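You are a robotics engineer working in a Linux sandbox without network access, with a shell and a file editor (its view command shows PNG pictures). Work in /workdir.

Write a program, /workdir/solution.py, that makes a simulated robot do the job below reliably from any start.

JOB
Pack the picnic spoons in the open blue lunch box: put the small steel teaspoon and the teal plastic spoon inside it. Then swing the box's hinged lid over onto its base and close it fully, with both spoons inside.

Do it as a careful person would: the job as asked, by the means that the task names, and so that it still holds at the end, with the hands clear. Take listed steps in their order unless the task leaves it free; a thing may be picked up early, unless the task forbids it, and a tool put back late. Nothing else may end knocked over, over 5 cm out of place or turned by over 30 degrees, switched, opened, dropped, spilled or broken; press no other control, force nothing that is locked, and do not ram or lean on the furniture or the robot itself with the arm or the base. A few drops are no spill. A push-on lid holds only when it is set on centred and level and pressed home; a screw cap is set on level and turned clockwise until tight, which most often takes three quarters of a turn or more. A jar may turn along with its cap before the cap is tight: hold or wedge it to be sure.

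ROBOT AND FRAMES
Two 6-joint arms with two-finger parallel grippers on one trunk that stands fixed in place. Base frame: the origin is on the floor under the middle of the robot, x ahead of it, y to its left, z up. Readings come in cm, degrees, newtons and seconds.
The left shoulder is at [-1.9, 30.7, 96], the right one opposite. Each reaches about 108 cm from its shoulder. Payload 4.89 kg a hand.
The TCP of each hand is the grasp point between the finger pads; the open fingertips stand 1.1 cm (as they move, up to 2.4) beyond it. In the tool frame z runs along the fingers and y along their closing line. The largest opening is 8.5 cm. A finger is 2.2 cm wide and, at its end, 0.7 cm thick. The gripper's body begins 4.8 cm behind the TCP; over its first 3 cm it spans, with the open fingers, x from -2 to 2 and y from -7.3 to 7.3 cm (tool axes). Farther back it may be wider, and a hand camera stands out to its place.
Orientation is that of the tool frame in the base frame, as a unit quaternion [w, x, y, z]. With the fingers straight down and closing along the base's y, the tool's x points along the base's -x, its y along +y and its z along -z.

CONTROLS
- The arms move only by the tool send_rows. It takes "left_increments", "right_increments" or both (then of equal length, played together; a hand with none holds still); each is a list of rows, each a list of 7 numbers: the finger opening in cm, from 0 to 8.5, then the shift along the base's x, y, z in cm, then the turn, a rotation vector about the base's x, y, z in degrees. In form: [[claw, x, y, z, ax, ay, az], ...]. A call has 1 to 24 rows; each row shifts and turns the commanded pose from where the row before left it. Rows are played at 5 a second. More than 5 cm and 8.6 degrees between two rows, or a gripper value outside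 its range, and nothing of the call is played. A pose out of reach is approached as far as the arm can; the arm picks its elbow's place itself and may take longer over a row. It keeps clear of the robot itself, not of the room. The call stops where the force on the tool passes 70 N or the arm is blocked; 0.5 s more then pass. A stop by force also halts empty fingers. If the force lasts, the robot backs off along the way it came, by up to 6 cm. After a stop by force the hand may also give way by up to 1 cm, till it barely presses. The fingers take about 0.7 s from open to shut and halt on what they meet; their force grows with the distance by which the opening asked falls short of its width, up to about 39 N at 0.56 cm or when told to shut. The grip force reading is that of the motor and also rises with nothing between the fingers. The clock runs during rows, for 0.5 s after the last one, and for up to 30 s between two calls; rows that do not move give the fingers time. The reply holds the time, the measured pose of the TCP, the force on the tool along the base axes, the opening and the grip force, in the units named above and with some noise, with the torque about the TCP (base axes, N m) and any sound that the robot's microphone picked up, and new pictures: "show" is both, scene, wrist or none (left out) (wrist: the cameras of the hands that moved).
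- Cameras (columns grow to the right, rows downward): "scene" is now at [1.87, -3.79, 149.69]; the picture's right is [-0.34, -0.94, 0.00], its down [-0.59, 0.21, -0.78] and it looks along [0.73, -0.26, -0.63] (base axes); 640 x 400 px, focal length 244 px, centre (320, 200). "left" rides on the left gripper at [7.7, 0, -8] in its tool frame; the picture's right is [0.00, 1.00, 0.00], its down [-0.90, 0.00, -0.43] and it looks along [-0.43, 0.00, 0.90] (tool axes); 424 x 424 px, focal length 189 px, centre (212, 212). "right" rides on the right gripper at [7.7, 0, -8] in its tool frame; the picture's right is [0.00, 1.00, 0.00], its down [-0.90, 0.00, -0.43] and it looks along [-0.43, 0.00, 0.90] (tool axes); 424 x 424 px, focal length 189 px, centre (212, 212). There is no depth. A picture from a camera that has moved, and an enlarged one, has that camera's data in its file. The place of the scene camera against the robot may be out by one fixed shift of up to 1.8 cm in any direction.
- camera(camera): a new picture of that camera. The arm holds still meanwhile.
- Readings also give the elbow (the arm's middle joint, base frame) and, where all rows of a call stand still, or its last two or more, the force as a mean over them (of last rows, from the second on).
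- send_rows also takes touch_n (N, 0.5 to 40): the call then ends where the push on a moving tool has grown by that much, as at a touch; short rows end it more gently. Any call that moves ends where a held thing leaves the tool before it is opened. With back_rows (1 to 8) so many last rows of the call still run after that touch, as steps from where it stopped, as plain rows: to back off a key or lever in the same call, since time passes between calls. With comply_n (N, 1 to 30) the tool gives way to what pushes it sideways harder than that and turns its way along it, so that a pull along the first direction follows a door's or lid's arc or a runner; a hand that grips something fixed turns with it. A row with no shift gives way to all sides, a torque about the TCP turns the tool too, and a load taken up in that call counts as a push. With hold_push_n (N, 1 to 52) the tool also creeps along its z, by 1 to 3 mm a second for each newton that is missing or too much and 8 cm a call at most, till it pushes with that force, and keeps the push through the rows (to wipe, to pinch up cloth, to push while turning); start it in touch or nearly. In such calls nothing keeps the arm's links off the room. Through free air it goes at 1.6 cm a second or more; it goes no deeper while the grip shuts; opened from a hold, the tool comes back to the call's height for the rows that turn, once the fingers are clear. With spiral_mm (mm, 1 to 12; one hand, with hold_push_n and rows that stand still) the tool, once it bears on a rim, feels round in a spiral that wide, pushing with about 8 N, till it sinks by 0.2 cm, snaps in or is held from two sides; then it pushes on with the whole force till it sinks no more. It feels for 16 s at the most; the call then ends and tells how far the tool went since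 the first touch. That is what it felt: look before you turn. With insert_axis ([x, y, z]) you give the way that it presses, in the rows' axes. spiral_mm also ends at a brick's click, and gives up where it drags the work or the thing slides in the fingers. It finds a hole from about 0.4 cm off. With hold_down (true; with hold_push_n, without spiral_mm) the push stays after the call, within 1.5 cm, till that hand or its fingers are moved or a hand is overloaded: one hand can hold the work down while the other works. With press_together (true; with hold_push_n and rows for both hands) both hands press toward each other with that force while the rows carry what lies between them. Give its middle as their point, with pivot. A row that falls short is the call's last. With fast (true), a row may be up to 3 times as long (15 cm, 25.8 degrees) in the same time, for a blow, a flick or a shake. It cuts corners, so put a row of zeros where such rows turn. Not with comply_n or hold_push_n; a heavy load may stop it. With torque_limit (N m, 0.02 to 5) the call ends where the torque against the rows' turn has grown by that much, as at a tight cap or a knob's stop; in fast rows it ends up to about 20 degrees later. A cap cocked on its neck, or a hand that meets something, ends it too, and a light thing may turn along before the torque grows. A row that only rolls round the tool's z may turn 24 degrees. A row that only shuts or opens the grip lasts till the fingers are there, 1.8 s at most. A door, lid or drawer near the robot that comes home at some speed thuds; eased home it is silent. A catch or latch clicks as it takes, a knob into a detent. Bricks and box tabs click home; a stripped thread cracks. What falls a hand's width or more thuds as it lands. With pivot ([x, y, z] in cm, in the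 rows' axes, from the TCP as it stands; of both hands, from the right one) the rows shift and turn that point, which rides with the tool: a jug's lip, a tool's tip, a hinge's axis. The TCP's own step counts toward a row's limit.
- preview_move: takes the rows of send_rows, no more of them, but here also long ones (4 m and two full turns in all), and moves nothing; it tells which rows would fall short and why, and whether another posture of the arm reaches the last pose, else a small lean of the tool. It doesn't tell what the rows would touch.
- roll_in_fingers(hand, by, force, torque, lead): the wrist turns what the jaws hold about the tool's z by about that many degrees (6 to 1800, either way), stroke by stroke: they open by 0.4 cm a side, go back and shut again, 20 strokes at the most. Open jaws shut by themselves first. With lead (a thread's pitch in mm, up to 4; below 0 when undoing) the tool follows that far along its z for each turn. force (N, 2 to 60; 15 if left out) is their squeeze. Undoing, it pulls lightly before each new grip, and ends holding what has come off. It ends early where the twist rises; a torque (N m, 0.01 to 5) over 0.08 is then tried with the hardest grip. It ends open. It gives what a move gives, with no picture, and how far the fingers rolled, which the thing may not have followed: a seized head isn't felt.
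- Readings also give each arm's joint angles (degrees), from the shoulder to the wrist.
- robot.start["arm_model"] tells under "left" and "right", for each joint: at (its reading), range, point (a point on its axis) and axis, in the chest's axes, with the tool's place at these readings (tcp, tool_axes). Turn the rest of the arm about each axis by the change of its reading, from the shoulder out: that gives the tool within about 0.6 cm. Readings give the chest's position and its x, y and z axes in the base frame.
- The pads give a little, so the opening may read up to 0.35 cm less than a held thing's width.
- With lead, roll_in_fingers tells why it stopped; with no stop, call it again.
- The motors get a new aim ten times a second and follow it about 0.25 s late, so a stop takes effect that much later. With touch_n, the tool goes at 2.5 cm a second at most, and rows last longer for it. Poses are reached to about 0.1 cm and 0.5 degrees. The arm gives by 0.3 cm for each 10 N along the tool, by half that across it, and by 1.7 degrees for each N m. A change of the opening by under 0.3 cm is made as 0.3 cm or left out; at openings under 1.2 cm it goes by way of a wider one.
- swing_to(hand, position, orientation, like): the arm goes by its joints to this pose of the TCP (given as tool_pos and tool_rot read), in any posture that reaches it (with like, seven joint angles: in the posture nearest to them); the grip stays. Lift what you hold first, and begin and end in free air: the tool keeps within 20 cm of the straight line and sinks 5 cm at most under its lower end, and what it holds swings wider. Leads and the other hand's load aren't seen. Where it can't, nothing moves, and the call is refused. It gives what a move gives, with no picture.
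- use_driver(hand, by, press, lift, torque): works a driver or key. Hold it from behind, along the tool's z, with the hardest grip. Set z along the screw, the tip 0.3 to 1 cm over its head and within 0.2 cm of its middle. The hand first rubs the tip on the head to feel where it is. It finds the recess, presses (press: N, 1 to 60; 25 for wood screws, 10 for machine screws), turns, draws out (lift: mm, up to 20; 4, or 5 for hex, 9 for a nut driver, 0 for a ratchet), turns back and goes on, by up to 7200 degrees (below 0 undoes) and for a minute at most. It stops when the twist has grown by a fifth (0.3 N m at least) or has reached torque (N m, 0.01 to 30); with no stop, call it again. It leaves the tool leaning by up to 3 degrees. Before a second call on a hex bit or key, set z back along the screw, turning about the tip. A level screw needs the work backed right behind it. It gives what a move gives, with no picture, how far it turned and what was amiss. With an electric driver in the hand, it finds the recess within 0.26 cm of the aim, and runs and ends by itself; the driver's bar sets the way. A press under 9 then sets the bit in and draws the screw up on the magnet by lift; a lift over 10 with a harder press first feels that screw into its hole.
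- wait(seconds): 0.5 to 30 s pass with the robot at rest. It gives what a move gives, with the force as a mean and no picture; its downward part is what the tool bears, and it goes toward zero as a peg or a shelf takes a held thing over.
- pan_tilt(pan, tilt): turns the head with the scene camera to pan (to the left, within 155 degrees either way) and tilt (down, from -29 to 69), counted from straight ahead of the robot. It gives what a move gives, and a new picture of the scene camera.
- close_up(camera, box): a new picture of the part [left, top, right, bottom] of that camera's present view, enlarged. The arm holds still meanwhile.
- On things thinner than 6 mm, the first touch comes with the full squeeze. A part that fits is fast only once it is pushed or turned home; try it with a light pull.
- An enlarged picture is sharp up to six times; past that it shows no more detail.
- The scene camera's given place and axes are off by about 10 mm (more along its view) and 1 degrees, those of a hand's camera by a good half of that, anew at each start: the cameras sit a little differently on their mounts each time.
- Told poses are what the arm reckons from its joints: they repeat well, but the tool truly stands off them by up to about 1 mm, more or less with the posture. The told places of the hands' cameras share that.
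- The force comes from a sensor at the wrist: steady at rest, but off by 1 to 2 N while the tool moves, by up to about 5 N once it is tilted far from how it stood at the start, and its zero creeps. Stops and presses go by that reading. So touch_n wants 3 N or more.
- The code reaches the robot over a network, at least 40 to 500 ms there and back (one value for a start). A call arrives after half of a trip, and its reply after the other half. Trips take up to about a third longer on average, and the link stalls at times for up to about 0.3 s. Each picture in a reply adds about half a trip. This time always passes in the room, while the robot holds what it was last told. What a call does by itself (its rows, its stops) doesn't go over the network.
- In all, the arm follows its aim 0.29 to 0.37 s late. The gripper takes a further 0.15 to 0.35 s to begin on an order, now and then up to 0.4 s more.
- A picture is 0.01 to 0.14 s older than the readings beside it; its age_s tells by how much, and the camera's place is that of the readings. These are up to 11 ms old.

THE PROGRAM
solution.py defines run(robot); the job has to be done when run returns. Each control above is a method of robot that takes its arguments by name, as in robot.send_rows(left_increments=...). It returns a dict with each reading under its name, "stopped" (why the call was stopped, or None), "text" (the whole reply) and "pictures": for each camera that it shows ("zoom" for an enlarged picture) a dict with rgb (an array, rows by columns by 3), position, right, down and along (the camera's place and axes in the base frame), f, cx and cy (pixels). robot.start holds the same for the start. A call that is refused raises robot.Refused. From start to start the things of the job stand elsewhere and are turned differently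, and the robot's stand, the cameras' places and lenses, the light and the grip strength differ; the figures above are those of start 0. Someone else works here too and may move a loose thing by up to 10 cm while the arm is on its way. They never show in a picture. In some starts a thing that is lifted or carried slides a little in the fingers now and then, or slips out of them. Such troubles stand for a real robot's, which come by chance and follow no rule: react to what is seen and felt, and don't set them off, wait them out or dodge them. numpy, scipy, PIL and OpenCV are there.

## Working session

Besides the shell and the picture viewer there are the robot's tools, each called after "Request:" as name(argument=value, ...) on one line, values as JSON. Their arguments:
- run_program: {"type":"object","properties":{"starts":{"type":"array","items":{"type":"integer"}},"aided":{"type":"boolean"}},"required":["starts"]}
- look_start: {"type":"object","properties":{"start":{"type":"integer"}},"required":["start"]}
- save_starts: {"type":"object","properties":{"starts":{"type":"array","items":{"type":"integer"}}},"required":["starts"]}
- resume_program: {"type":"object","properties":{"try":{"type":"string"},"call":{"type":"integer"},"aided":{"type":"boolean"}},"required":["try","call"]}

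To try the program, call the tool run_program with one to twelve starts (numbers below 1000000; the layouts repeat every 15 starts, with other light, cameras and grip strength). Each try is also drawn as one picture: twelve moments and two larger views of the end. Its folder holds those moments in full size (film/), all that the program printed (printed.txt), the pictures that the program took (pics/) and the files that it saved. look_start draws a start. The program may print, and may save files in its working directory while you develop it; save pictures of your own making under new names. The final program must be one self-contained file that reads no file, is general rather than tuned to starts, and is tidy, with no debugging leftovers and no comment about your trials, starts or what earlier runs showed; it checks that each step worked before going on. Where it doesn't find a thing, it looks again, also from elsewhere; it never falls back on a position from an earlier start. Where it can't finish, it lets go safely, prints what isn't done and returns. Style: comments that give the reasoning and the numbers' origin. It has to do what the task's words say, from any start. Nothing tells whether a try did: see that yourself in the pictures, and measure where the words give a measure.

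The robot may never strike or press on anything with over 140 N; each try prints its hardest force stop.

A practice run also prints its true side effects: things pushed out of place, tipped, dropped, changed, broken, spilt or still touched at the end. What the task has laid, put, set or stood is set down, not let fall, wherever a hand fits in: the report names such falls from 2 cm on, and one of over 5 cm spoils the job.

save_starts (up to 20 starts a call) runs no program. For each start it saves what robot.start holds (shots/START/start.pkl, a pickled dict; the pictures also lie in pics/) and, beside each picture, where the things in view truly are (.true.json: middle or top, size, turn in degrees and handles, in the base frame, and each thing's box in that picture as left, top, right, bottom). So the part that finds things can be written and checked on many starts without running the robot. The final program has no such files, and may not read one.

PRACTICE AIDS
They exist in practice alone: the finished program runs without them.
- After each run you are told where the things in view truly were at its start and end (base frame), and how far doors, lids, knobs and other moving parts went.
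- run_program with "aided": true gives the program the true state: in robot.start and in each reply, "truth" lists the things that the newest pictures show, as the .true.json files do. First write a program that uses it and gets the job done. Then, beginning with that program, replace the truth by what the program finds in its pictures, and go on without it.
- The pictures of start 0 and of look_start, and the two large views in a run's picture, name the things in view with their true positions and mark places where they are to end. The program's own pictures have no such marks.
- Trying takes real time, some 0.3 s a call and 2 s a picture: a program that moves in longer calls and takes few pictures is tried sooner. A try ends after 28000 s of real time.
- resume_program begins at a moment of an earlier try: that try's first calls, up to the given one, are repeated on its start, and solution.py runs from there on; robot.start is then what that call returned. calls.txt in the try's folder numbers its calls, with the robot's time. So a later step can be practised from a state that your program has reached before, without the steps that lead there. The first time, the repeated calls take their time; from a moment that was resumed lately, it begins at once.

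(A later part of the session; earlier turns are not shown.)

```bash
cd /workdir/dev; cat p2_vision.py
```

```text
# ---------------------------------------------------------------- seeing

def fingertip(gap):
    """How far the fingertips stand beyond the TCP. The fingers swing on 5.7 cm links, which
    gives the stated 1.1 cm when open and 2.4 cm when nearly shut."""
    return min(2.4, np.sqrt(5.7 ** 2 - (gap / 2 - 0.5) ** 2) - 3.2)


def sample(image, pixels):
    """Bilinear reading of an image at (column, row) places."""
    return ndimage.map_coordinates(image, [pixels[..., 1], pixels[..., 0]], order=1, mode="nearest")


def past_gripper(across, down, gap):
    """Whether a hand camera's ray, given by its tangents, misses the gripper. That fills a wedge
    at the foot of the picture; the bounds allow for the play of the camera's mount."""
    aside = np.abs(across) - 0.045 * gap
    return ((down < 0.04) | (aside > 0.16 + 0.3 * down)) & (down < 0.27 + 0.33 * aside)


class View:
    """A colour-balanced picture with its camera. gap is that of the fingers in the picture."""

    def __init__(self, picture, shift=0.0, gap=None):
        self.position = picture["position"] + shift
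        self.axes = np.array([picture["right"], picture["down"], picture["along"]])
        self.focal = picture["f"]
        self.centre = np.array([picture["cx"], picture["cy"]]) - 0.5
        # Counter, floor and walls are grey: their median colour is the camera's cast.
        rgb = cv2.GaussianBlur(picture["rgb"].astype(np.float32), (0, 0), 0.6)
        top = rgb.max(2)
        greyish = (top > 60) & (top - rgb.min(2) < 0.3 * top)
        self.rgb = rgb * (128 / np.median(rgb[greyish], 0) if greyish.sum() > 500 else 1)
        self.open = np.ones(top.shape, bool)
        if gap is not None:
            rows, columns = np.indices(top.shape)
            self.open = past_gripper((columns - self.centre[0]) / self.focal,
                                     (rows - self.centre[1]) / self.focal, gap)

    def discs(self, centres, radii):
        """The pixels that these balls cover."""
        cover = np.zeros(self.open.shape, np.uint8)
        depths = (centres - self.position) @ self.axes[2]
        for (x, y), radius, depth in zip(self.project(centres), radii, depths):
            if depth > radius:
                cv2.circle(cover, (int(x), int(y)), int(1.2 * self.focal * radius / depth), 1, -1)
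        return cover > 0

    def silhouette(self, box):
        """The pixels that the box covers."""
        cover = np.zeros(self.open.shape, np.uint8)
        for shell in self.project(box.shells()):
            cv2.fillConvexPoly(cover, cv2.convexHull(np.round(shell).astype(np.int32)), 1)
        return cover > 0

    def hide(self, centres, radii):
        self.open &= ~self.discs(centres, radii)

    def project(self, points):
        local = (points - self.position) @ self.axes.T
        return self.centre + self.focal * local[..., :2] / np.maximum(local[..., 2:], 0.5)

    def at_height(self, pixels, z):
        """Where the rays through these pixels meet the level plane z."""
        flat = (np.asarray(pixels, float) - self.centre) / self.focal
        rays = flat @ self.axes[:2] + self.axes[2]
        return self.position + rays * (z - self.position[2]) / np.minimum(rays[..., 2:], -0.02)

    def sees(self, points):
        column, row = np.moveaxis(np.round(self.project(points)).astype(int), -1, 0)
        rows, columns = self.open.shape
        inside = (column > 1) & (column < columns - 2) & (row > 1) & (row < rows - 2)
        return inside & self.open[row.clip(0, rows - 1), column.clip(0, columns - 1)]

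    def from_above(self, grid):
        """The picture redrawn on a grid of points, and where it shows anything."""
        pixels = self.project(grid).astype(np.float32)
        rgb = cv2.remap(self.rgb.astype(np.float32), pixels, None, cv2.INTER_LINEAR,
                        borderMode=cv2.BORDER_REPLICATE)
        return rgb, self.sees(grid)


def level_grid(middle, half, cell):
    """Points of a level square; rows run along x and columns along y."""
    steps = np.arange(-round(half / cell), round(half / cell) + 1) * cell
    return middle + np.stack(np.meshgrid(steps, steps, [0.0], indexing="ij"), -1)[:, :, 0]


# Colour tests are ratios, so that shade and exposure drop out. Each threshold lies about
# half-way between grey and the thing's own colour.
def is_blue(rgb):
    return rgb[..., 2] - rgb[..., :2].max(-1) > 0.2 * rgb[..., 2] + 3


def is_teal(rgb):
    red, green, blue = np.moveaxis(rgb, -1, 0)
    return (green - red > 0.25 * green + 5) & (blue > 0.9 * green) & (blue < 1.4 * green)


def is_grey(rgb):
    return np.ptp(rgb, axis=-1) < 0.16 * rgb.max(-1) + 3


def is_green(rgb):
    return rgb[..., 1] - rgb[..., ::2].max(-1) > 0.12 * rgb[..., 1] + 2


def is_yellow(rgb):
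    red, green, blue = np.moveaxis(rgb, -1, 0)
    return (green > 110) & (blue < 0.5 * green) & (red > green) & (red < 1.6 * green)


def mount_error(picture, tcp, rotation, gap):
    """How far a hand camera sits from its told place, in tool axes.

    Each open pad is a block 2.2 cm wide, 0.7 cm thick and 3.75 cm long, with a light side
    toward the camera and a black inner face. The camera is shifted until the edges of both
    blocks fall on steps from dark to light."""
    tip, inner = fingertip(gap), gap / 2
    rear, outer = tip - 3.75, inner + 0.7
    edges = [((1.1, inner, rear), (1.1, inner, tip), (-0.25, 0, 0), (0, 0.15, 0)),
             ((-1.1, inner, rear), (-1.1, inner, tip - 0.3), (0.25, 0, 0), (-0.25, 0, 0)),
             ((-0.8, inner, tip), (0.9, inner, tip), (0, 0, -0.3), (0, 0, 0.3)),
             ((1.1, outer, rear), (1.1, outer, tip - 1.8), (0, 0.12, 0), (0, -0.12, 0)),
             ((1.1, inner, rear), (1.1, outer, rear), (0, 0, -0.12), (0, 0, 0.12))]
    pairs = np.concatenate([[np.linspace(a, b, 8) + dark, np.linspace(a, b, 8) + light]
                            for a, b, dark, light in edges], 1)
    pairs = np.concatenate([pairs, pairs * [1, -1, 1]], 1)
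    view = View(picture)
    brightness = np.log(view.rgb.max(2) + 10)
    best = np.zeros(3)
    for span, count in ((1.8, 25), (0.2, 9)):
        shifts = best + np.array(list(product(np.linspace(-span, span, count), repeat=3)))
        points = (pairs[:, None] - shifts[:, None]) @ rotation.T + tcp
        dark, light = sample(brightness, view.project(points))
        best = shifts[np.tanh(2 * (light - dark)).mean(1).argmax()]
    return best


def box_overlap(box, views):
    """Share of the drawn box and of the blue patches under it that the two have in common."""
    common = either = 0
    for view in views:
        drawn = view.silhouette(box) & view.open
        hit = np.bincount(view.patches[drawn], minlength=len(view.patch_sizes))[1:]
        sizes = view.patch_sizes[1:]
        common += hit.sum()
        either += drawn.sum() + (sizes - hit)[hit > 0.2 * sizes].sum()
    return common / max(either, 1)


def outline_of(box, view):
    """Points of the box's visible outline, as weights on the corners of its two shells."""
    pixels = view.project(box.shells()).astype(np.float32)
    count, weights = pixels.shape[1], []
    for own in (0, 1):
        hull = cv2.convexHull(pixels[own], returnPoints=False)[:, 0] + own * count
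        other = cv2.convexHull(pixels[1 - own])
        corners = pixels.reshape(-1, 2)
        for a, b in zip(hull, np.roll(hull, 1)):
            steps = min(int(np.linalg.norm(corners[a] - corners[b]) / 5) + 1, 60)
            for t in np.arange(steps) / steps:
                x, y = corners[a] * (1 - t) + corners[b] * t
                if cv2.pointPolygonTest(other, (float(x), float(y)), True) < -2:
                    weights.append(np.zeros(2 * count))
                    weights[-1][[a, b]] = 1 - t, t
    weights = np.reshape(weights, (-1, 2 * count))
    points = weights @ box.shells().reshape(-1, 3)
    # The slot at the hinge is too narrow to count on as an edge.
    off_hinge = np.linalg.norm((box.local(points) - HINGE)[:, ::2], axis=1) > 1
    return weights[view.sees(points) & off_hinge]


def mark_blue(view):
    """Note in the view its blue patches, and each pixel's signed distance from their edge."""
    blue = ndimage.binary_fill_holes(is_blue(view.rgb))
    view.off_blue = np.where(blue, 0.5 - ndimage.distance_transform_edt(blue),
                             ndimage.distance_transform_edt(~blue) - 0.5)
    view.patches = ndimage.label(blue & view.open)[0]
    view.patch_sizes = np.bincount(view.patches.ravel())


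def outline_holds(box, view):
    """Whether the view, for all that it shows of the box, has it in this place. Within a
    centimetre, three quarters or more of its outline lie on the blue's edge."""
    mark_blue(view)
    points = outline_of(box, view) @ box.shells().reshape(-1, 3)
    cm_per_pixel = (points - view.position) @ view.axes[2] / view.focal
    off = sample(view.off_blue, view.project(points)) * cm_per_pixel
    return len(points) < 20 or np.mean(np.abs(off) < 1.0) > 0.7


def fit_box(box, views, height_doubt):
    """Move the box until its outline lies on the edge of the blue."""
    def build(x):
        return Box(x[:3].copy(), x[3], x[4])

    x = first = np.array([*box.origin, box.yaw, box.lid])
    for tolerance in (8, 3, 1):     # pixels; farther outliers are things in front or behind
        outlines = [outline_of(build(x), view) for view in views]

        def misfit(x):
            corners = build(x).shells().reshape(-1, 3)
            gaps = [sample(v.off_blue, v.project(w @ corners)) for v, w in zip(views, outlines)]
            gaps = np.concatenate(gaps) / tolerance
            return np.append(np.sign(gaps) * np.sqrt(np.log1p(gaps ** 2)),
                             [3 * (x[2] - first[2]) / height_doubt, 0.3 * (x[4] - first[4])])

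        x = optimize.least_squares(misfit, x, x_scale=[1, 1, 1, 5, 5], max_nfev=15).x
    return build(x)


def find_box(views, height, height_doubt, lid=LID_OPEN, expected=None):
    """The box in these views with its overlap, 1 being a perfect match."""
    for view in views:
        mark_blue(view)

    def best_fit(guesses):
        boxes = [fit_box(guess, views, height_doubt) for guess in guesses]
        return max(((box, box_overlap(box, views)) for box in boxes), key=lambda found: found[1],
                   default=(None, 0.0))

    if expected is not None:
        box, overlap = best_fit([replace(expected, lid=lid)])
        if overlap > 0.9:
            return box, overlap
    # Try every big blue patch in every turn. Cloth, funnel and bucket have other outlines.
    guesses = []
    for view in views:
        for patch in 1 + np.argsort(-view.patch_sizes[1:])[:3]:
            pixel = np.argwhere(view.patches == patch).mean(0)[::-1]
            for yaw in range(0, 360, 15):
                box = Box(np.array([0, 0, height]), yaw, lid)
                middle = box.shells().mean((0, 1))
                box.origin = box.origin + view.at_height(pixel, middle[2]) - middle
                guesses.append(box)
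    guesses.sort(key=lambda box: -box_overlap(box, views))
    return best_fit(guesses[:8])


def spoon_stencils(kind, yaw, cell):
    """Averaging kernels for a spoon's bowl, its handle and the bare ground on either side. The
    bowl's is a fifth too narrow, as a spoon may also rest rolled to one side."""
    grid = level_grid(np.zeros(3), kind.length / 2 + 1.6, cell)
    along, aside = grid @ heading(yaw), grid @ heading(yaw + 90)
    half, neck = kind.length / 2, kind.length / 2 - kind.bowl_length
    ahead = (along - (half + neck) / 2) * kind.bowl_width / kind.bowl_length
    off_bowl, off_core = (np.hypot(ahead, aside / share) - kind.bowl_width / 2
                          for share in (1, 0.8))
    width = np.interp(along, [-half, neck], [kind.end_width, kind.neck_width])
    off_handle = np.maximum(np.abs(aside) - width / 2, np.maximum(-half - along, along - neck))
    ground = np.clip(1 - np.abs(np.minimum(off_bowl, off_handle) - 1.0) / 0.6, 0, 1)
    parts = (np.clip(0.5 - off_core / cell, 0, 1), np.clip(0.5 - off_handle / cell, 0, 1),
             ground * (aside > 0), ground * (aside <= 0))
    return [(part / part.sum()).astype(np.float32) for part in parts]


P = [25, 10.0, 3, 8, 1, 0.5]
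def spoon_evidence(view, kind, grid, cell, room):
    """Three maps over the grid: how much each point is like this spoon's stuff and how little
    like bare ground, both from 0 to 1, and the logarithm of the counter's brightness. The edges
    of box and counter count neither for a spoon nor against one."""
    rgb, seen = view.from_above(grid)
    surface, teal, shade = room.on_counter(grid), is_teal(rgb), np.zeros(seen.shape)
    evidence = clutter = teal

    def grown(mask, distance):
        return mask.any() & (cell * ndimage.distance_transform_edt(~mask) <= distance)

    def around(image, mask):    # the median over 5 cm is that of the ground, not of the spoon
        nearest = ndimage.distance_transform_edt(~mask, return_indices=True)[1]
        return cv2.medianBlur(image[tuple(nearest)].astype(np.uint8), int(2.5 / cell) * 2 + 1)

    if kind is STEEL:
        pixels, disc = view.project(grid), np.ones((round(0.2 / cell) * 2 + 1,) * 2, np.uint8)
        hinge = room.box.place(HINGE + np.outer(np.linspace(-11, 11, 45), [0, 1, 0]))
        drawn, slot = (sample(cover * 1.0, pixels) > 0.5 for cover in
                       (view.silhouette(room.box), view.discs(hinge, [0.7] * len(hinge))))
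        tint = np.clip(255 * (rgb[..., 2] - rgb[..., :2].max(-1)) / (rgb[..., 2] + 20), 0, 255)
        blue = (tint > P[0]) & grown(drawn, 1.5)
        on_box = ~grown(~grown(blue, 2.5), 2.6) & ~grown(~drawn, 0.3)
        off_box = surface & ~grown(blue | on_box, 0.3)
        # Steel mirrors the room, so it is far darker or lighter than its ground: by over 25 %,
        # which the counter's grain stays under.
        light = np.clip(rgb.mean(2), 0, 255) + P[1]
        counter = around(light - P[1], off_box & seen) + P[1]
        apart = P[2] * np.abs(light / np.where(on_box, around(light - P[1], blue) + P[1], counter) - 1) - 0.75
        # On the counter it also changes sharply from point to point, and on the box it lacks the
        # blue. There its flanks, about 2 mm wide, mirror the box and are added.
        sharp = P[3] * cv2.morphologyEx(light, cv2.MORPH_GRADIENT, disc) / counter - 0.75
        lacking = 2 - 2.5 * tint / around(tint, blue).clip(25)
        off_teal = ~grown(teal, 0.4)
        against_box = np.maximum(P[4] * apart, lacking).clip(0, 1) * (on_box & ~slot & off_teal)
        against_counter = np.maximum(apart, sharp).clip(0, 1) * (off_box & off_teal)
        evidence = np.maximum(cv2.dilate(against_box, disc), against_counter)
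        # Colour beside it means cloth or plates.
        clutter = np.maximum(against_box + against_counter,
                             0.8 * (off_box & off_teal & ~is_grey(rgb)))
        shade = np.log(counter) * P[5]
    return np.float32([evidence * seen * surface, np.where(seen, clutter, 0.4) * surface, shade])


def match_spoon(view, guess, half, cell, turns, room, not_at=()):
    """The best match of a spoon's outline in the guess's plane: within half cm of it, and turned
    from it by one of these angles."""
    kind, offsets = guess.kind, level_grid(np.zeros(3), half + guess.kind.length / 2 + 1.6, cell)
    grid = guess.middle + offsets @ guess.axes().T
    allowed = room.on_counter(grid) & (np.abs(offsets).max(-1) <= half)
    for place in not_at:
        allowed &= np.linalg.norm(grid - place, axis=-1) > 5
    best = replace(guess, score=0.0)
    evidence, clutter, shade = spoon_evidence(view, kind, grid, cell, room)
    for angle in turns:
        bowl, handle, left, right = spoon_stencils(kind, angle, cell)
        bowl, handle, left, right, step = (
            cv2.filter2D(image, -1, stencil) for image, stencil in
            ((evidence, bowl), (evidence, handle), (clutter, left), (clutter, right),
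             (shade, left - right)))
        # The geometric mean wants both parts, for a stain has no handle and a line no bowl.
        # A step in brightness from one side to the other marks the edge of something else.
        score = np.maximum(bowl, 0) ** 0.6 * np.maximum(handle, 0) ** 0.4
        score = np.where(allowed, score - np.maximum(left, right) - np.abs(step), 0)
        peak = np.unravel_index(score.argmax(), score.shape)
        if score[peak] > best.score:
            best = Spoon.pointing(kind, grid[peak], guess.axes() @ heading(angle), score[peak])
    return best


def leaning(flat, view, room):
    """The spoon in space if it is seen across the box's rim, else the flat match as it is.

    The rim then carries it at one point, and the end on the side of its centre of mass, 1 cm
    ahead of the middle, rests on the ground. The rays to those two points fix it."""
    box, half = room.box, flat.kind.length / 2
    distances = np.arange(-half - 1.5, half + 1.5, 0.2)
    pixels = view.project(flat.along(distances))
    at_rim = view.at_height(pixels, room.height + RIM_HEIGHT + 0.3)
    inside = past_rim(box.local(at_rim)) < 0
    shows = ~is_blue(np.stack([sample(view.rgb[..., c], pixels) for c in range(3)], -1))
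    crossings = np.flatnonzero(np.diff(inside))
    # Flat behind a wall it may cross the rim in the picture too, but doesn't show beyond it.
    if box.over_floor(flat.along([-half, half])).all() or not len(crossings) or (
            shows & inside).sum() < 5:
        return flat
    crossing = crossings[np.abs(distances[crossings]).argmin()]
    low = half - 2.0 if distances[crossing] < 1 else 0.5 - half
    foot = room.lying_at(flat.along(low))
    way = unit(foot - at_rim[crossing]) * np.sign(low)
    # A raised handle looks as wide as a bowl, so which end is which is settled in the new plane.
    return match_spoon(view, Spoon.pointing(flat.kind, foot - low * way, way), 2.5, 0.1,
                       np.add.outer([0, 180], range(-4, 5, 2)).ravel(), room)


def find_spoon(view, kind, near, half, room, not_at=()):
    """Search coarsely in all turns, then finely around the best match."""
    rough = match_spoon(view, Spoon(kind, room.lying_at(near), 0.0), half, 0.2, range(0, 360, 6),
                        room, not_at)
    if not rough.score:
        return rough
    rough.middle = room.lying_at(rough.middle)
    return leaning(match_spoon(view, rough, 0.8, 0.1, range(-5, 6), room), view, room)


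def find_front_edge(views, height):
    """The counter's front edge as a point on it and the level direction toward the wall.
    It runs above the green cupboard, whose top the worktop's 3 cm hide."""
    points = []
    for view in views:
        green = ndimage.binary_opening(is_green(view.rgb) & view.open, iterations=2)
        for column in range(0, green.shape[1], 6):
            rows = np.flatnonzero(green[:-8, column])
            if len(rows) > 4 and view.open[rows[-1] + 6, column]:
                points.append(view.at_height([column, rows[-1] + 0.5], height - 3))
    if len(points) < 20:
        return None
    slope, x = stats.theilslopes(*np.array(points).T[:2])[:2]
    return np.array([x, 0, height]), np.array([1, -slope, 0]) / np.hypot(1, slope)


def find_bottle(views, height):
    """The top of the water bottle, the one tall thing near the box, by its yellow cap."""
    caps = []
    for view in views:
        patches, count = ndimage.label(is_yellow(view.rgb) & view.open)
        for patch in range(1, count + 1):
            pixels = np.argwhere(patches == patch)[:, ::-1]
            cap = view.at_height(pixels.mean(0), height + BOTTLE_HEIGHT)
            away = np.linalg.norm(cap - view.position)
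            width = np.sqrt(len(pixels)) * away / view.focal
            if away < 90 and 1.2 < width < 5.5:     # the cap is 3.2 cm across
                caps.append((away, cap))
    return min(caps, key=lambda found: found[0])[1] if caps else None
```

```bash
cd /workdir/dev; cat p3_arm.py
```

```text
# ---------------------------------------------------------------- the arms

# A pose is [x, y, z, yaw, lean_x, lean_y]: the TCP, the roll of the downward tool about its own
# axis (0 with the camera toward the robot), and by how many degrees the fingers point along
# the base's x and y. Poses can be blended linearly without passing the last joint's stop.
FINGERS_DOWN = np.diag([-1.0, 1.0, -1.0])

# Lengths from robot.start["arm_model"].
SHOULDERS = {"left": np.array([6.0, 42.0, 96.0]), "right": np.array([6.0, -42.0, 96.0])}
WRIST_OFFSET = {"left": -13.4, "right": 13.4}   # of the wrist, to the left of the arm's plane
UPPER_ARM, FOREARM, WRIST_LINK, TOOL_LENGTH = 42.5, 39.2, 10.0, 24.2
FULL_REACH = 81.0       # shoulder to wrist with the elbow still bent by 15 degrees
FULL_TWIST = 172.0      # the last joint stops at 175 degrees

CAMERA_AT = np.array([7.7, 0.0, -8.0])
CAMERA_AXES = np.array([[0.0, 1.0, 0.0], [-0.902, 0.0, -0.432], [-0.432, 0.0, 0.902]])


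def swing(lean):
    """Rotation that tips the downward direction by the lean [x, y]."""
    vectors = np.stack([lean[:, 1], -lean[:, 0], np.zeros(len(lean))], 1)
    return Rotation.from_rotvec(vectors, degrees=True).as_matrix()


def rotation_of(poses):
    flat = np.reshape(poses, (-1, 6))
    rotations = swing(flat[:, 4:]) @ turn("z", flat[:, 3:4]) @ FINGERS_DOWN
    return rotations.reshape(*np.shape(poses)[:-1], 3, 3)


def arm_plane(hand, wrists):
    """Compass direction of the upright plane in which the arm bends to get its wrist there."""
    out = (wrists - SHOULDERS[hand])[..., :2]
    share = np.clip(WRIST_OFFSET[hand] / np.linalg.norm(out, axis=-1), -1, 1)
    return angle_of(out) - np.degrees(np.arcsin(share))


def pose_of(hand, points, rotations):
    """Poses for TCP points and tool rotations, with the yaw that the last joint can have."""
    shape = np.shape(points)[:-1]
    points, rotations = np.reshape(points, (-1, 3)), np.reshape(rotations, (-1, 3, 3))
    axis = rotations[:, :, 2]
    tilt = np.arccos(np.clip(-axis[:, 2], -1, 1))
    lean = np.degrees(axis[:, :2] / np.sinc(tilt / np.pi)[:, None])
    yaw = angle_of(-(swing(lean).transpose(0, 2, 1) @ rotations)[:, :, 0])
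    plane = arm_plane(hand, points - TOOL_LENGTH * axis)
    return np.column_stack([points, plane + wrap(yaw - plane), lean]).reshape(*shape, 6)


def shifted(poses, offsets):
    return poses + np.concatenate([offsets, np.zeros_like(offsets)], -1)


def hand_balls(gap):
    """The gripper as balls [x, y, z, radius] in tool axes: four for the pads, then links, body
    and camera. They follow the stated sizes and the gripper's outline in the pictures."""
    half = gap / 2
    side = [(half + 0.3, 1.5, 1.0), (half + 0.6, 0.0, 1.1), (half + 0.8, -2.3, 1.8),
            (half + 2.4, -3.8, 1.9), (half / 4 + 4.3, -6.2, 2.2), (4.0, -8.7, 2.5)]
    return np.array([(0, sign * y, z, radius) for y, z, radius in side for sign in (1, -1)]
                    + [(0, 0, z, 4.2) for z in (-8, -12, -16, -20)]
                    + [(8.2, 0, -9.5, 3.0), (5, 0, -12.5, 2.0)])


def lowest_tip(rotations, gap):
    """How far the lowest corner of the fingertips lies below the TCP."""
    up_x, up_y, up_z = np.abs(np.moveaxis(rotations[..., 2, :], -1, 0))
    return 1.1 * up_x + (gap / 2 + 0.7) * up_y + fingertip(gap) * up_z


def arm_at(hand, poses, balls):
    """The arm at these poses, elbow up: the slack in its joints, and the centres and radii of
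    balls that cover it (those given in tool axes, then the wrist joints and the forearm).
    The slack is weighed like a clearance: 0.25 cm of reach or 2.5 degrees count as 1 cm."""
    rotations = rotation_of(poses)
    axis = rotations[..., 2]
    wrist = poses[..., :3] - TOOL_LENGTH * axis
    plane = np.radians(arm_plane(hand, wrist))
    left = np.stack([-np.sin(plane), np.cos(plane), np.zeros_like(plane)], -1)
    link = unit(np.cross(axis, left))
    knuckle = wrist - WRIST_LINK * link
    forearm_end = knuckle - WRIST_OFFSET[hand] * left
    span = forearm_end - SHOULDERS[hand]
    length = np.linalg.norm(span, axis=-1, keepdims=True)
    ahead = (length ** 2 + UPPER_ARM ** 2 - FOREARM ** 2) / (2 * length)
    elbow = (SHOULDERS[hand] + ahead * span / length
             + np.sqrt(np.maximum(UPPER_ARM ** 2 - ahead ** 2, 0)) * np.cross(span / length, left))
    twist = np.degrees(np.arccos(np.clip(-(link * rotations[..., 0]).sum(-1), -1, 1)))
    slack = np.minimum(4 * (FULL_REACH - length[..., 0]), 0.4 * (FULL_TWIST - twist))
    slack = np.where(np.abs(poses[..., 3] - np.degrees(plane)) < 180, slack, -9.0)
    joints = [wrist, (wrist + knuckle) / 2, knuckle, (knuckle + forearm_end) / 2, forearm_end]
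    forearm = [forearm_end + share * (elbow - forearm_end) for share in np.arange(1, 7) / 6]
    tool = poses[..., None, :3] + balls[:, :3] @ np.swapaxes(rotations, -1, -2)
    centres = np.concatenate([tool, np.stack(joints + forearm, -2)], -2)
    return slack, centres, np.concatenate([balls[:, 3], [5.5] * 5, [4.5] * 6])


class Arms:
    """The robot's controls in terms of poses, and its hand cameras put right."""

    def __init__(self, robot):
        self.robot = robot
        self.reading = robot.start
        self.gap = {hand: float(np.clip(robot.start[f"{hand}_finger_gap"], 0, 8.5))
                    for hand in HANDS}
        self.mount = {hand: np.zeros(3) for hand in HANDS}
        self.clicks = 0

    def pose(self, hand):
        w, x, y, z = self.reading[f"{hand}_tool_rot"]
        return pose_of(hand, np.array(self.reading[f"{hand}_tool_pos"], float),
                       Rotation.from_quat([x, y, z, w]).as_matrix())

    def opening(self, hand):
        return self.reading[f"{hand}_finger_gap"]

    def lift_force(self, hand):
        return self.reading[f"{hand}_force"][2]

    def send(self, hand, steps, **options):
        """Play steps [x, y, z, ax, ay, az]. False if something stopped them."""
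        rows = [[float(self.gap[hand]), *map(float, step)] for step in steps]
        for first in range(0, len(rows), 24):
            self.reading = self.robot.send_rows(**{f"{hand}_increments": rows[first:first + 24]},
                                                **options)
            self.clicks += "click" in str(self.reading.get("heard", ""))
            if self.reading["stopped"]:
                return False
        return True

    def follow(self, hand, waypoints, step=4.0, **options):
        """Go through the poses in rows of at most step cm, and 7.5 degrees as the limit is 8.6."""
        poses = [self.pose(hand)]
        for goal in waypoints:
            change = goal - poses[-1]
            rows = max(np.linalg.norm(change[:3]) / step,
                       (abs(change[3]) + np.linalg.norm(change[4:])) / 7.5, 1)
            poses.extend(np.linspace(poses[-1], goal, int(np.ceil(rows)) + 1)[1:])
        poses = np.array(poses)
        rotations = Rotation.from_matrix(rotation_of(poses))
        turns = (rotations[1:] * rotations[:-1].inv()).as_rotvec(degrees=True)
        return self.send(hand, np.hstack([np.diff(poses[:, :3], axis=0), turns]), **options)

    def rise(self, hand, distance, step=2.0, **options):
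        """Move straight up, or down for a distance below 0."""
        rows = max(int(np.ceil(abs(distance) / step)), 1)
        return self.send(hand, [[0, 0, distance / rows, 0, 0, 0]] * rows, **options)

    def feel_down(self, hand, distance):
        """Sink slowly until something is touched. True if it was. 4 N is clear of the sensor's
        noise on the move."""
        return not self.rise(hand, -distance, step=0.3, touch_n=4.0)

    def grip(self, hand, gap):
        if abs(gap - self.gap[hand]) > 0.05:
            self.gap[hand] = gap
            self.send(hand, np.zeros((1, 6)))

    def calibrate(self, hand):
        self.grip(hand, 8.5)
        pose = self.pose(hand)
        picture = self.robot.camera(camera=hand)["pictures"][hand]
        self.mount[hand] = mount_error(picture, pose[:3], rotation_of(pose), 8.5)

    def look(self, hand):
        """A new view from the hand, without what the grippers and the other arm cover."""
        picture = self.robot.camera(camera=hand)["pictures"][hand]
        view = View(picture, rotation_of(self.pose(hand)) @ self.mount[hand], self.opening(hand))
        view.hide(*self.balls(other(hand)))
        return view

    def balls(self, hand):
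        return arm_at(hand, self.pose(hand), hand_balls(self.opening(hand)))[1:]


def other(hand):
    return HANDS[1 - HANDS.index(hand)]
```

```bash
cd /workdir/dev; cat p4_plan.py
```

```text
# ---------------------------------------------------------------- planning

PICK_GAP = 3.2      # a centimetre to spare on either side of a handle
RELEASE_GAP = 2.2   # frees the widest handle, yet stays off the wall and the other spoon
HELD_GAP = 0.8
LANE = 2.0          # the spoons lie this far to either side of the box's middle
# A spoon is carried this high. Its bowl still clears the rim if it tips by 25 degrees in the grip.
CARRY_HEIGHT = RIM_HEIGHT + 3.0
APPROACH = 10.0     # the hand comes down on a spoon from this height

# Where an idle hand waits, out of the other's way and with its camera on the work.
PARKED = {"left": np.array([45.0, 32.0, 126.0, -35.0, 30.0, -20.0]),
          "right": np.array([45.0, -42.0, 126.0, 30.0, 32.0, 18.0])}


@dataclass
class Grasp:
    """How a hand holds a spoon: at this distance from its middle, with the camera on the side of
    the bowl (flip 180) or the handle (0), and the tool leaning along the spoon by pitch."""
    hand: str
    kind: SpoonKind
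    at: float
    flip: float
    pitch: float

    def style(self):
        return self.hand, self.kind, self.flip

    def rotation(self, yaw, roll):
        """The tool on a level spoon; roll leans it about the spoon's length."""
        return (turn("z", yaw + self.flip) @ turn("x", roll) @ turn("y", self.pitch)
                @ FINGERS_DOWN)

    def pose(self, middle, yaw, roll, ground, gap):
        """Fingertips on the ground, with the pads astride the handle."""
        rotation = self.rotation(yaw, roll)
        height = lowest_tip(rotation, gap)
        tcp = np.append(middle[:2], ground + SPOON_MID_HEIGHT) + self.at * heading(yaw)
        axis = rotation[:, 2]
        return pose_of(self.hand, tcp + axis * (height - SPOON_MID_HEIGHT) / axis[2], rotation)

    def balls(self):
        """Gripper and spoon."""
        pose = self.pose(np.zeros(3), 0.0, 0.0, 0.0, HELD_GAP)
        spoon = Spoon(self.kind, SPOON_MID_HEIGHT * UP, 0.0).along([-6.4, -3.2, 0.0, 3.0, 5.6])
        local = (spoon - pose[:3]) @ rotation_of(pose)
        return np.vstack([hand_balls(HELD_GAP),
                          np.column_stack([local, [0.7, 0.7, 0.7, 1.3, 1.5]])])


@dataclass
class Move:
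    """One way to take a spoon into the box or, if a place is given, there on the counter. The
    rolls are the tool's leans about the spoon's length at either end."""
    cost: float
    grasp: Grasp
    pick_roll: float
    place: Spoon = None
    place_roll: float = 0.0


def cost_of(move):
    return move.cost if move else np.inf


def lane_middle(box, kind):
    return box.place([LANE if kind is TEAL else -LANE, 0, 0])


def ground_under(room, point):
    inside = (np.abs(room.box.local(point)[:2]) < FLOOR_HALF + 1).all()
    return room.height + FLOOR_HEIGHT * inside


def backed_off(pose, height):
    """The pose lifted 2 cm, clear of what lies there, then drawn back along the tool until it
    is this much higher."""
    axis = rotation_of(pose)[:, 2]
    return shifted(pose, 2.0 * UP + (height - 2.0) * axis / axis[2])


def stride(start, end):
    """Length of a move. The hand's parts go about 0.15 cm for a degree of yaw, 0.4 for lean."""
    return np.linalg.norm((end - start) * [1, 1, 1, 0.15, 0.4, 0.4], axis=-1)


def lean_turned(poses, sign):
    """The poses with their lean turned by their yaw: -1 takes it into the axes of the turning
    hand, +1 back into those of the base."""
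    lean = (poses[..., 4:5] + 1j * poses[..., 5:]) * np.exp(1j * sign * np.radians(poses[..., 3:4]))
    return np.concatenate([poses[..., :4], lean.real, lean.imag], -1)


class Planner:
    """Chooses poses and paths that the arm reaches and that keep it clear of the room."""

    def __init__(self, room):
        self.room = room
        self.failures = Counter()   # of each style of grasp, so that the next go tries another

    def clearance(self, hand, poses, balls, beside=None):
        """The arm's least distance from its limits, the room and the balls beside it."""
        slack, centres, radii = arm_at(hand, poses, balls)
        free = np.minimum(slack, (self.room.distance(centres) - radii).min(-1))
        # Only the pads and a held spoon may come down to the counter.
        centres, radii = centres[..., radii > 1.6, :], radii[radii > 1.6]
        free = np.minimum(free, (centres[..., 2] - radii).min(-1) - self.room.height)
        if beside is not None:
            apart = spatial.distance.cdist(centres.reshape(-1, 3), beside[0]) - beside[1]
            free = np.minimum(free, (apart.min(1).reshape(centres.shape[:-1]) - radii).min(-1) - 2)
        return free

    def cheapest_roll(self, grasp, middle, yaw, roll_costs, gap, approach):
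        """The best lean about the spoon for coming down on this place, after its cost. Costs are
        in degrees of lean. Coming nearer than 2.5 cm to something adds some; 0.6 cm is the least,
        which is how well the box's place is known."""
        rolls = list(roll_costs)
        ground = ground_under(self.room, middle + grasp.at * heading(yaw))
        poses = [grasp.pose(middle, yaw, roll, ground, gap) for roll in rolls]
        ways = np.array([np.linspace(pose, approach(pose), 4) for pose in poses])
        free = self.clearance(grasp.hand, ways, hand_balls(gap)).min(1)
        cost = list(roll_costs.values()) + np.where(free > 0.6, 10 * (2.5 - free).clip(0), np.inf)
        return cost.min(), rolls[cost.argmin()]

    def placing(self, grasp, spoon, middle, yaws):
        """Cost, roll and yaw for setting the spoon down there. A roll costs little here, as it
        only tips the narrow spoon about its length; among equal yaws the nearer one wins."""
        roll_costs, options = {roll: abs(roll) / 2 for roll in range(-28, 29, 4)}, []
        for yaw in yaws:
            cost, roll = self.cheapest_roll(grasp, middle, yaw, roll_costs, RELEASE_GAP,
                                            lambda pose: shifted(pose, CARRY_HEIGHT * UP))
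            options.append((cost + 0.02 * abs(wrap(yaw - spoon.yaw)), roll, yaw))
        return min(options)

    def placing_in_box(self, grasp, spoon):
        box = self.room.box
        return self.placing(grasp, spoon, lane_middle(box, spoon.kind), (box.yaw + 90, box.yaw - 90))

    def picks(self, spoon, hands=HANDS):
        """All ways to pinch the spoon's handle as (cost, grasp, roll), the best first. Upright is
        best: pitched pads meet the thin handle with a corner only, and a roll, which lifts one
        pad, is worse. So is a grasp far from the centre of mass, just behind the middle."""
        roll_costs = {roll: 3 * abs(roll) for roll in range(-8, 9, 4)}
        found = []
        for hand, at, flip, pitch in product(hands, (-1.5, -3, 0), (0, 180), range(-40, 41, 10)):
            grasp = Grasp(hand, spoon.kind, at, flip, pitch)
            cost, roll = self.cheapest_roll(grasp, spoon.middle, spoon.yaw, roll_costs, PICK_GAP,
                                            lambda pose: backed_off(pose, APPROACH))
            cost += abs(pitch) * (1 + abs(pitch) / 40 + abs(roll) / 8)
            cost += 5 * abs(at + 1.5) + 5 * (not flip)
            if np.isfinite(cost):
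                found.append((cost + 8 * self.failures[grasp.style()], grasp, roll))
        return sorted(found, key=lambda pick: pick[0])

    def pick_cost(self, spoon):
        return min((pick[0] for pick in self.picks(spoon)), default=np.inf)

    def into_box(self, spoon, hands=HANDS):
        """The best Move of the spoon straight into its lane, or None."""
        best = None
        for cost, grasp, roll in self.picks(spoon, hands):
            if cost >= cost_of(best):
                break
            more = self.placing_in_box(grasp, spoon)[0]
            if cost + more < cost_of(best):
                best = Move(cost + more, grasp, roll)
        return best

    def relay(self, spoon, spots, spare):
        """For a spoon that no one hand gets into the box well: the best Move to one of the spots
        on the counter from which the hand on the box's side does, or None. spare tells how much
        bare counter there is around points; the fingers want 3.5 cm."""
        def reach(hand, point):
            return np.linalg.norm(point - SHOULDERS[hand])

        # Neighbouring spots take turns with the yaws, which halves the work.
        places = [Spoon(spoon.kind, spot, yaw, 1.0)
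                  for index, spot in enumerate(spots[spare(spots) > 3.5])
                  for yaw in range(30 * (index % 2), 360, 60)]
        places = [place for place in places if spare(place.spine()).min() > 3.5]
        taker = min(HANDS, key=lambda hand: reach(hand, self.room.box.origin))
        picks, best, tried = self.picks(spoon)[:4], None, 0
        for place in sorted(places, key=lambda place: max(reach(h, place.middle) for h in HANDS)):
            moves = []
            for cost, grasp, roll in picks:
                more, place_roll, _ = self.placing(grasp, spoon, place.middle, [place.yaw])
                moves.append(Move(cost + more, grasp, roll, place, place_roll))
            move = min(moves, key=cost_of, default=None)
            if cost_of(move) < cost_of(best):
                move.cost += cost_of(self.into_box(place, [taker]))
                best = min(best, move, key=cost_of)
                tried += 1
            if tried > (40 if best else 150):
                break
        return best

    def slide(self, spoon, spare):
        """For a spoon that is hard to pinch where it lies: a hand, its pose with the shut
        fingertips on the spoon, and the shift that draws it to a better place; or None."""
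        shifts, here = [], self.pick_cost(spoon)
        for distance, angle in product((5, 8, 12), range(0, 360, 30)):
            shift = distance * heading(angle)
            sweep = np.linspace(spoon.spine(), spoon.spine() + shift, 7)
            off_box = self.room.distance(sweep).min(1)
            if (off_box.min() > min(off_box[0], 2) - 0.3 and spare(sweep[-1]).min() > 3
                    and spare(sweep[4]).min() > 1):
                cost = self.pick_cost(replace(spoon, middle=spoon.middle + shift)) + distance
                shifts += [(cost, shift)] if cost < here - 10 else []

        leans = [(0, 0)] + [size * heading(angle)[:2] for size in (10, 20, 30, 40)
                            for angle in range(0, 360, 30)]
        turns = np.array([[0, 0, 0, yaw, *lean] for lean in leans for yaw in range(0, 360, 45)])
        rotations, best = rotation_of(turns), (np.inf, None)
        # A leaning fingertip bears with its lower edge.
        bearing = np.insert(-(6 * rotations[:, 2, :2]).clip(-1, 1) * [0.8, 0.5], 2, fingertip(0), 1)
        for hand, at in product(HANDS, (-5, -3, -1, 4.5)):      # on the handle, or in the bowl
            poses = pose_of(hand, spoon.along(at) - np.einsum("nij,nj->ni", rotations, bearing),
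                            rotations)
            raised = shifted(poses, APPROACH * rotations[..., 2] / rotations[:, 2:, 2])
            free = self.clearance(hand, np.linspace(poses, raised, 4), hand_balls(0)).min(0)
            poses, free = poses[free > 0.6], free[free > 0.6]
            for cost, shift in sorted(shifts, key=lambda option: option[0])[:6 * bool(len(poses))]:
                way = np.linspace(poses, poses + [*shift, 0, 0, 0], 4)
                least = np.minimum(free, self.clearance(hand, way, hand_balls(0)).min(0))
                costs = (cost + np.linalg.norm(poses[:, 4:], axis=1) + abs(at + 3)
                         + np.where(least > 0.6, 10 * (2.5 - least).clip(0), np.inf))
                if costs.min() < best[0]:
                    best = costs.min(), (hand, poses[costs.argmin()], shift)
        return best[1]

    def route(self, hand, start, goal, balls, beside, loaded):
        """Waypoints from start to goal: the straight line if it is clear, else by way of the best
        one or two of many scattered poses.

        A move costs its length, and more where it comes within 3 cm of something. A held spoon
        stays level, as the lean then turns with the hand. In case it slips, it is kept low and
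        away from the counter's edge."""
        ends = lean_turned(np.array([start, goal]), -loaded)
        low = ends[:, 2].min()
        least = min(0.8, self.clearance(hand, np.array([start, goal]), balls, beside).min() - 0.3)

        def cost(a, b):
            poses = lean_turned(np.linspace(a, b, 16, axis=-2), loaded)
            free = self.clearance(hand, poses, balls, beside)
            extra = 0.5 * (3 - free).clip(0) ** 3
            if loaded:
                extra += 0.4 * (poses[..., 2] - low)
                extra += 0.4 * (7 - self.room.depth(poses[..., :3])).clip(0, 9) ** 2
            return np.where(free.min(-1) > least, stride(a, b) * (1 + extra.mean(-1)), np.inf)

        best, path = cost(*ends), ends
        if best > 1.1 * stride(*ends) + 1:
            random, count = np.random.default_rng(0), 500
            # Shift and turn get on independently, so that either may come first.
            shares = random.uniform(-0.3, 1.3, (count, 2)).clip(0, 1).repeat(3, 1)
            spread = random.random((count, 1)) * [16, 16, 14, 25, 3 if loaded else 12, 12]
            vias = ends[0] + shares * (ends[1] - ends[0]) + spread * random.normal(size=(count, 6))
            vias[:, 2] = vias[:, 2].clip(low)
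            out, back = cost(ends[0], vias), cost(vias, ends[1])
            if (out + back).min() < best:
                best, path = (out + back).min(), [ends[0], vias[(out + back).argmin()], ends[1]]
            # Pairs are tried in the order of what they cost at the least.
            bound = out[:, None] + stride(vias[:, None], vias) + back
            for batch, pairs in enumerate(np.argsort(bound, axis=None).reshape(-1, 250)[:60]):
                a, b = np.unravel_index(pairs, bound.shape)
                if bound[a[0], b[0]] >= best or (batch > 3 and np.isfinite(best)):
                    break
                total = out[a] + cost(vias[a], vias[b]) + back[b]
                if total.min() < best:
                    pair = total.argmin()
                    best, path = total[pair], [ends[0], vias[a[pair]], vias[b[pair]], ends[1]]
        if not np.isfinite(best):
            raise Setback(f"the {hand} hand has no clear way")
        return lean_turned(np.vstack([np.linspace(a, b, 2 + int(abs(b[3] - a[3]) / 21))[1:]
                                      for a, b in zip(path, path[1:])]), loaded)

    def viewpoint(self, hand, points, ranges, near, balls, gap, see_through_box=False):
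        """A pose from which the hand's camera looks down on the points, close to the pose near,
        with its cost. Points that are hidden or outside the picture cost most."""
        middle = points.mean(0)
        outward = heading(angle_of(middle - SHOULDERS[hand]))[:2]
        leans = [near[4:]] + [outward * ahead + [-outward[1] * aside, outward[0] * aside]
                              * np.ones(2) for ahead in (0, 12, 24, 36) for aside in (0, -15, 15)]
        poses = np.array([[0, 0, 0, near[3] + yaw, *lean] for lean in leans
                          for yaw in range(-180, 180, 30) for _ in ranges], float)
        rotations = rotation_of(poses)
        # The free part of the picture is centred 21 degrees above the camera's axis.
        sight = rotations @ unit(np.array([0, -0.38, 1]) @ CAMERA_AXES)
        cameras = middle - sight * np.resize(ranges, len(poses))[:, None]
        poses = pose_of(hand, cameras - rotations @ CAMERA_AT, rotations)
        local = (points - cameras[:, None]) @ rotations @ CAMERA_AXES.T
        across, down = np.moveaxis(local[..., :2] / local[..., 2:], -1, 0)
        seen = past_gripper(across, down, gap) & (np.maximum(abs(across), -down) < 1.05)
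        if not see_through_box:
            rays = (points[:, None] + np.arange(0.5, 22, 0.6)[:, None]
                    * unit(cameras[:, None] - points)[:, :, None])
            seen &= (self.room.box.distance(rays) > 0.15).all(-1)
        cost = (150 * (1 - seen.mean(1)) + 0.3 * np.degrees(np.arccos(-sight[:, 2]))
                + 0.5 * np.linalg.norm((poses - near) * [1, 1, 1, 0.3, 0.5, 0.5], axis=1))
        cost[self.clearance(hand, poses, balls) < 3] = np.inf
        return cost.min(), poses[cost.argmin()]

    def finger_options(self, place, yaws):
        """(cost, hand, rotation) for shut fingers working at this place, leaning only outward."""
        for hand, lean, aside, yaw in product(HANDS, range(0, 41, 8), (0, -40, 40), yaws):
            if lean or not aside:
                toward = heading(angle_of(place - SHOULDERS[hand]) + aside)[:2]
                yield lean + 0.1 * abs(aside), hand, rotation_of([0, 0, 0, yaw, *(lean * toward)])

    def lid_swing(self):
        """Hand and poses that bring a shut finger down behind the lid and swing it over.

        The box weighs so little that only a push along the lid's arc turns the lid and leaves
        the box standing. So a point on the side of the pads, 2 cm above their end, follows the
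        circle of the lid's top corner: from 9 degrees behind it to well past the 70 degrees
        at which the lid's own weight takes over."""
        box, best = self.room.box, (np.inf, None, None)
        angles = np.linspace(box.lid + 9, 52, 11)
        forward = heading(box.yaw)
        for (cost, hand, rotation), aside in product(
                self.finger_options(box.origin, box.yaw + np.arange(0, 360, 90)),
                (0, -3, 3, -6, 6)):
            cost += 2 * abs(aside) + 6 * abs(rotation[:, 1] @ forward)
            if cost >= best[0]:
                continue
            axis = rotation[:, 2]
            to_tcp = -0.4 * axis - 1.1 * unit(forward - (forward @ axis) * axis)
            corners = [replace(box, lid=angle).on_lid([LID_CORNER, aside, LID_THICK])
                       for angle in angles]
            points = np.array([corners[0] - 4.5 * axis, *corners]) + to_tcp
            poses = pose_of(hand, points, np.tile(rotation, (len(points), 1, 1)))
            # The pads are meant to touch; the rest must clear the lid wherever it then is.
            free = min(Planner(replace(self.room, box=replace(box, lid=min(angle, box.lid))))
                       .clearance(hand, pose, hand_balls(0)[6:])
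                       for pose, angle in zip(poses, [box.lid, *angles]))
            cost += 12 * max(2.5 - free, 0) + 10 * max(-axis @ forward, 0)
            if free > 0.3 and cost < best[0]:
                best = cost, hand, poses
        if best[1] is None:
            raise CannotFinish("no hand can get behind the lid")
        return best[1:]

    def lid_press(self, nears):
        """Hand and two poses: above the shut lid, and with the shut fingertips on it just behind
        its catch."""
        box = replace(self.room.box, lid=0.0)
        spot, best = box.on_lid([LID_CORNER - 1.6, 0, LID_THICK]), (np.inf, None, None)
        for cost, hand, rotation in self.finger_options(spot, box.yaw + np.arange(0, 360, 90)):
            tcp = spot - fingertip(0) * rotation[:, 2]
            tcp[2] = spot[2] + lowest_tip(rotation, 0)
            pose = pose_of(hand, tcp, rotation)
            free = self.clearance(hand, shifted(np.tile(pose, (3, 1)), np.outer([-1.5, 2, 6], UP)),
                                  hand_balls(0)[6:]).min()
            cost += 12 * max(2.5 - free, 0) + 0.05 * np.linalg.norm(pose - nears[hand])
            if free > 0.3 and cost < best[0]:
                best = cost, hand, [shifted(pose, 6 * UP), pose]
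        if best[1] is None:
            raise CannotFinish("no hand reaches the catch")
        return best[1:]
```

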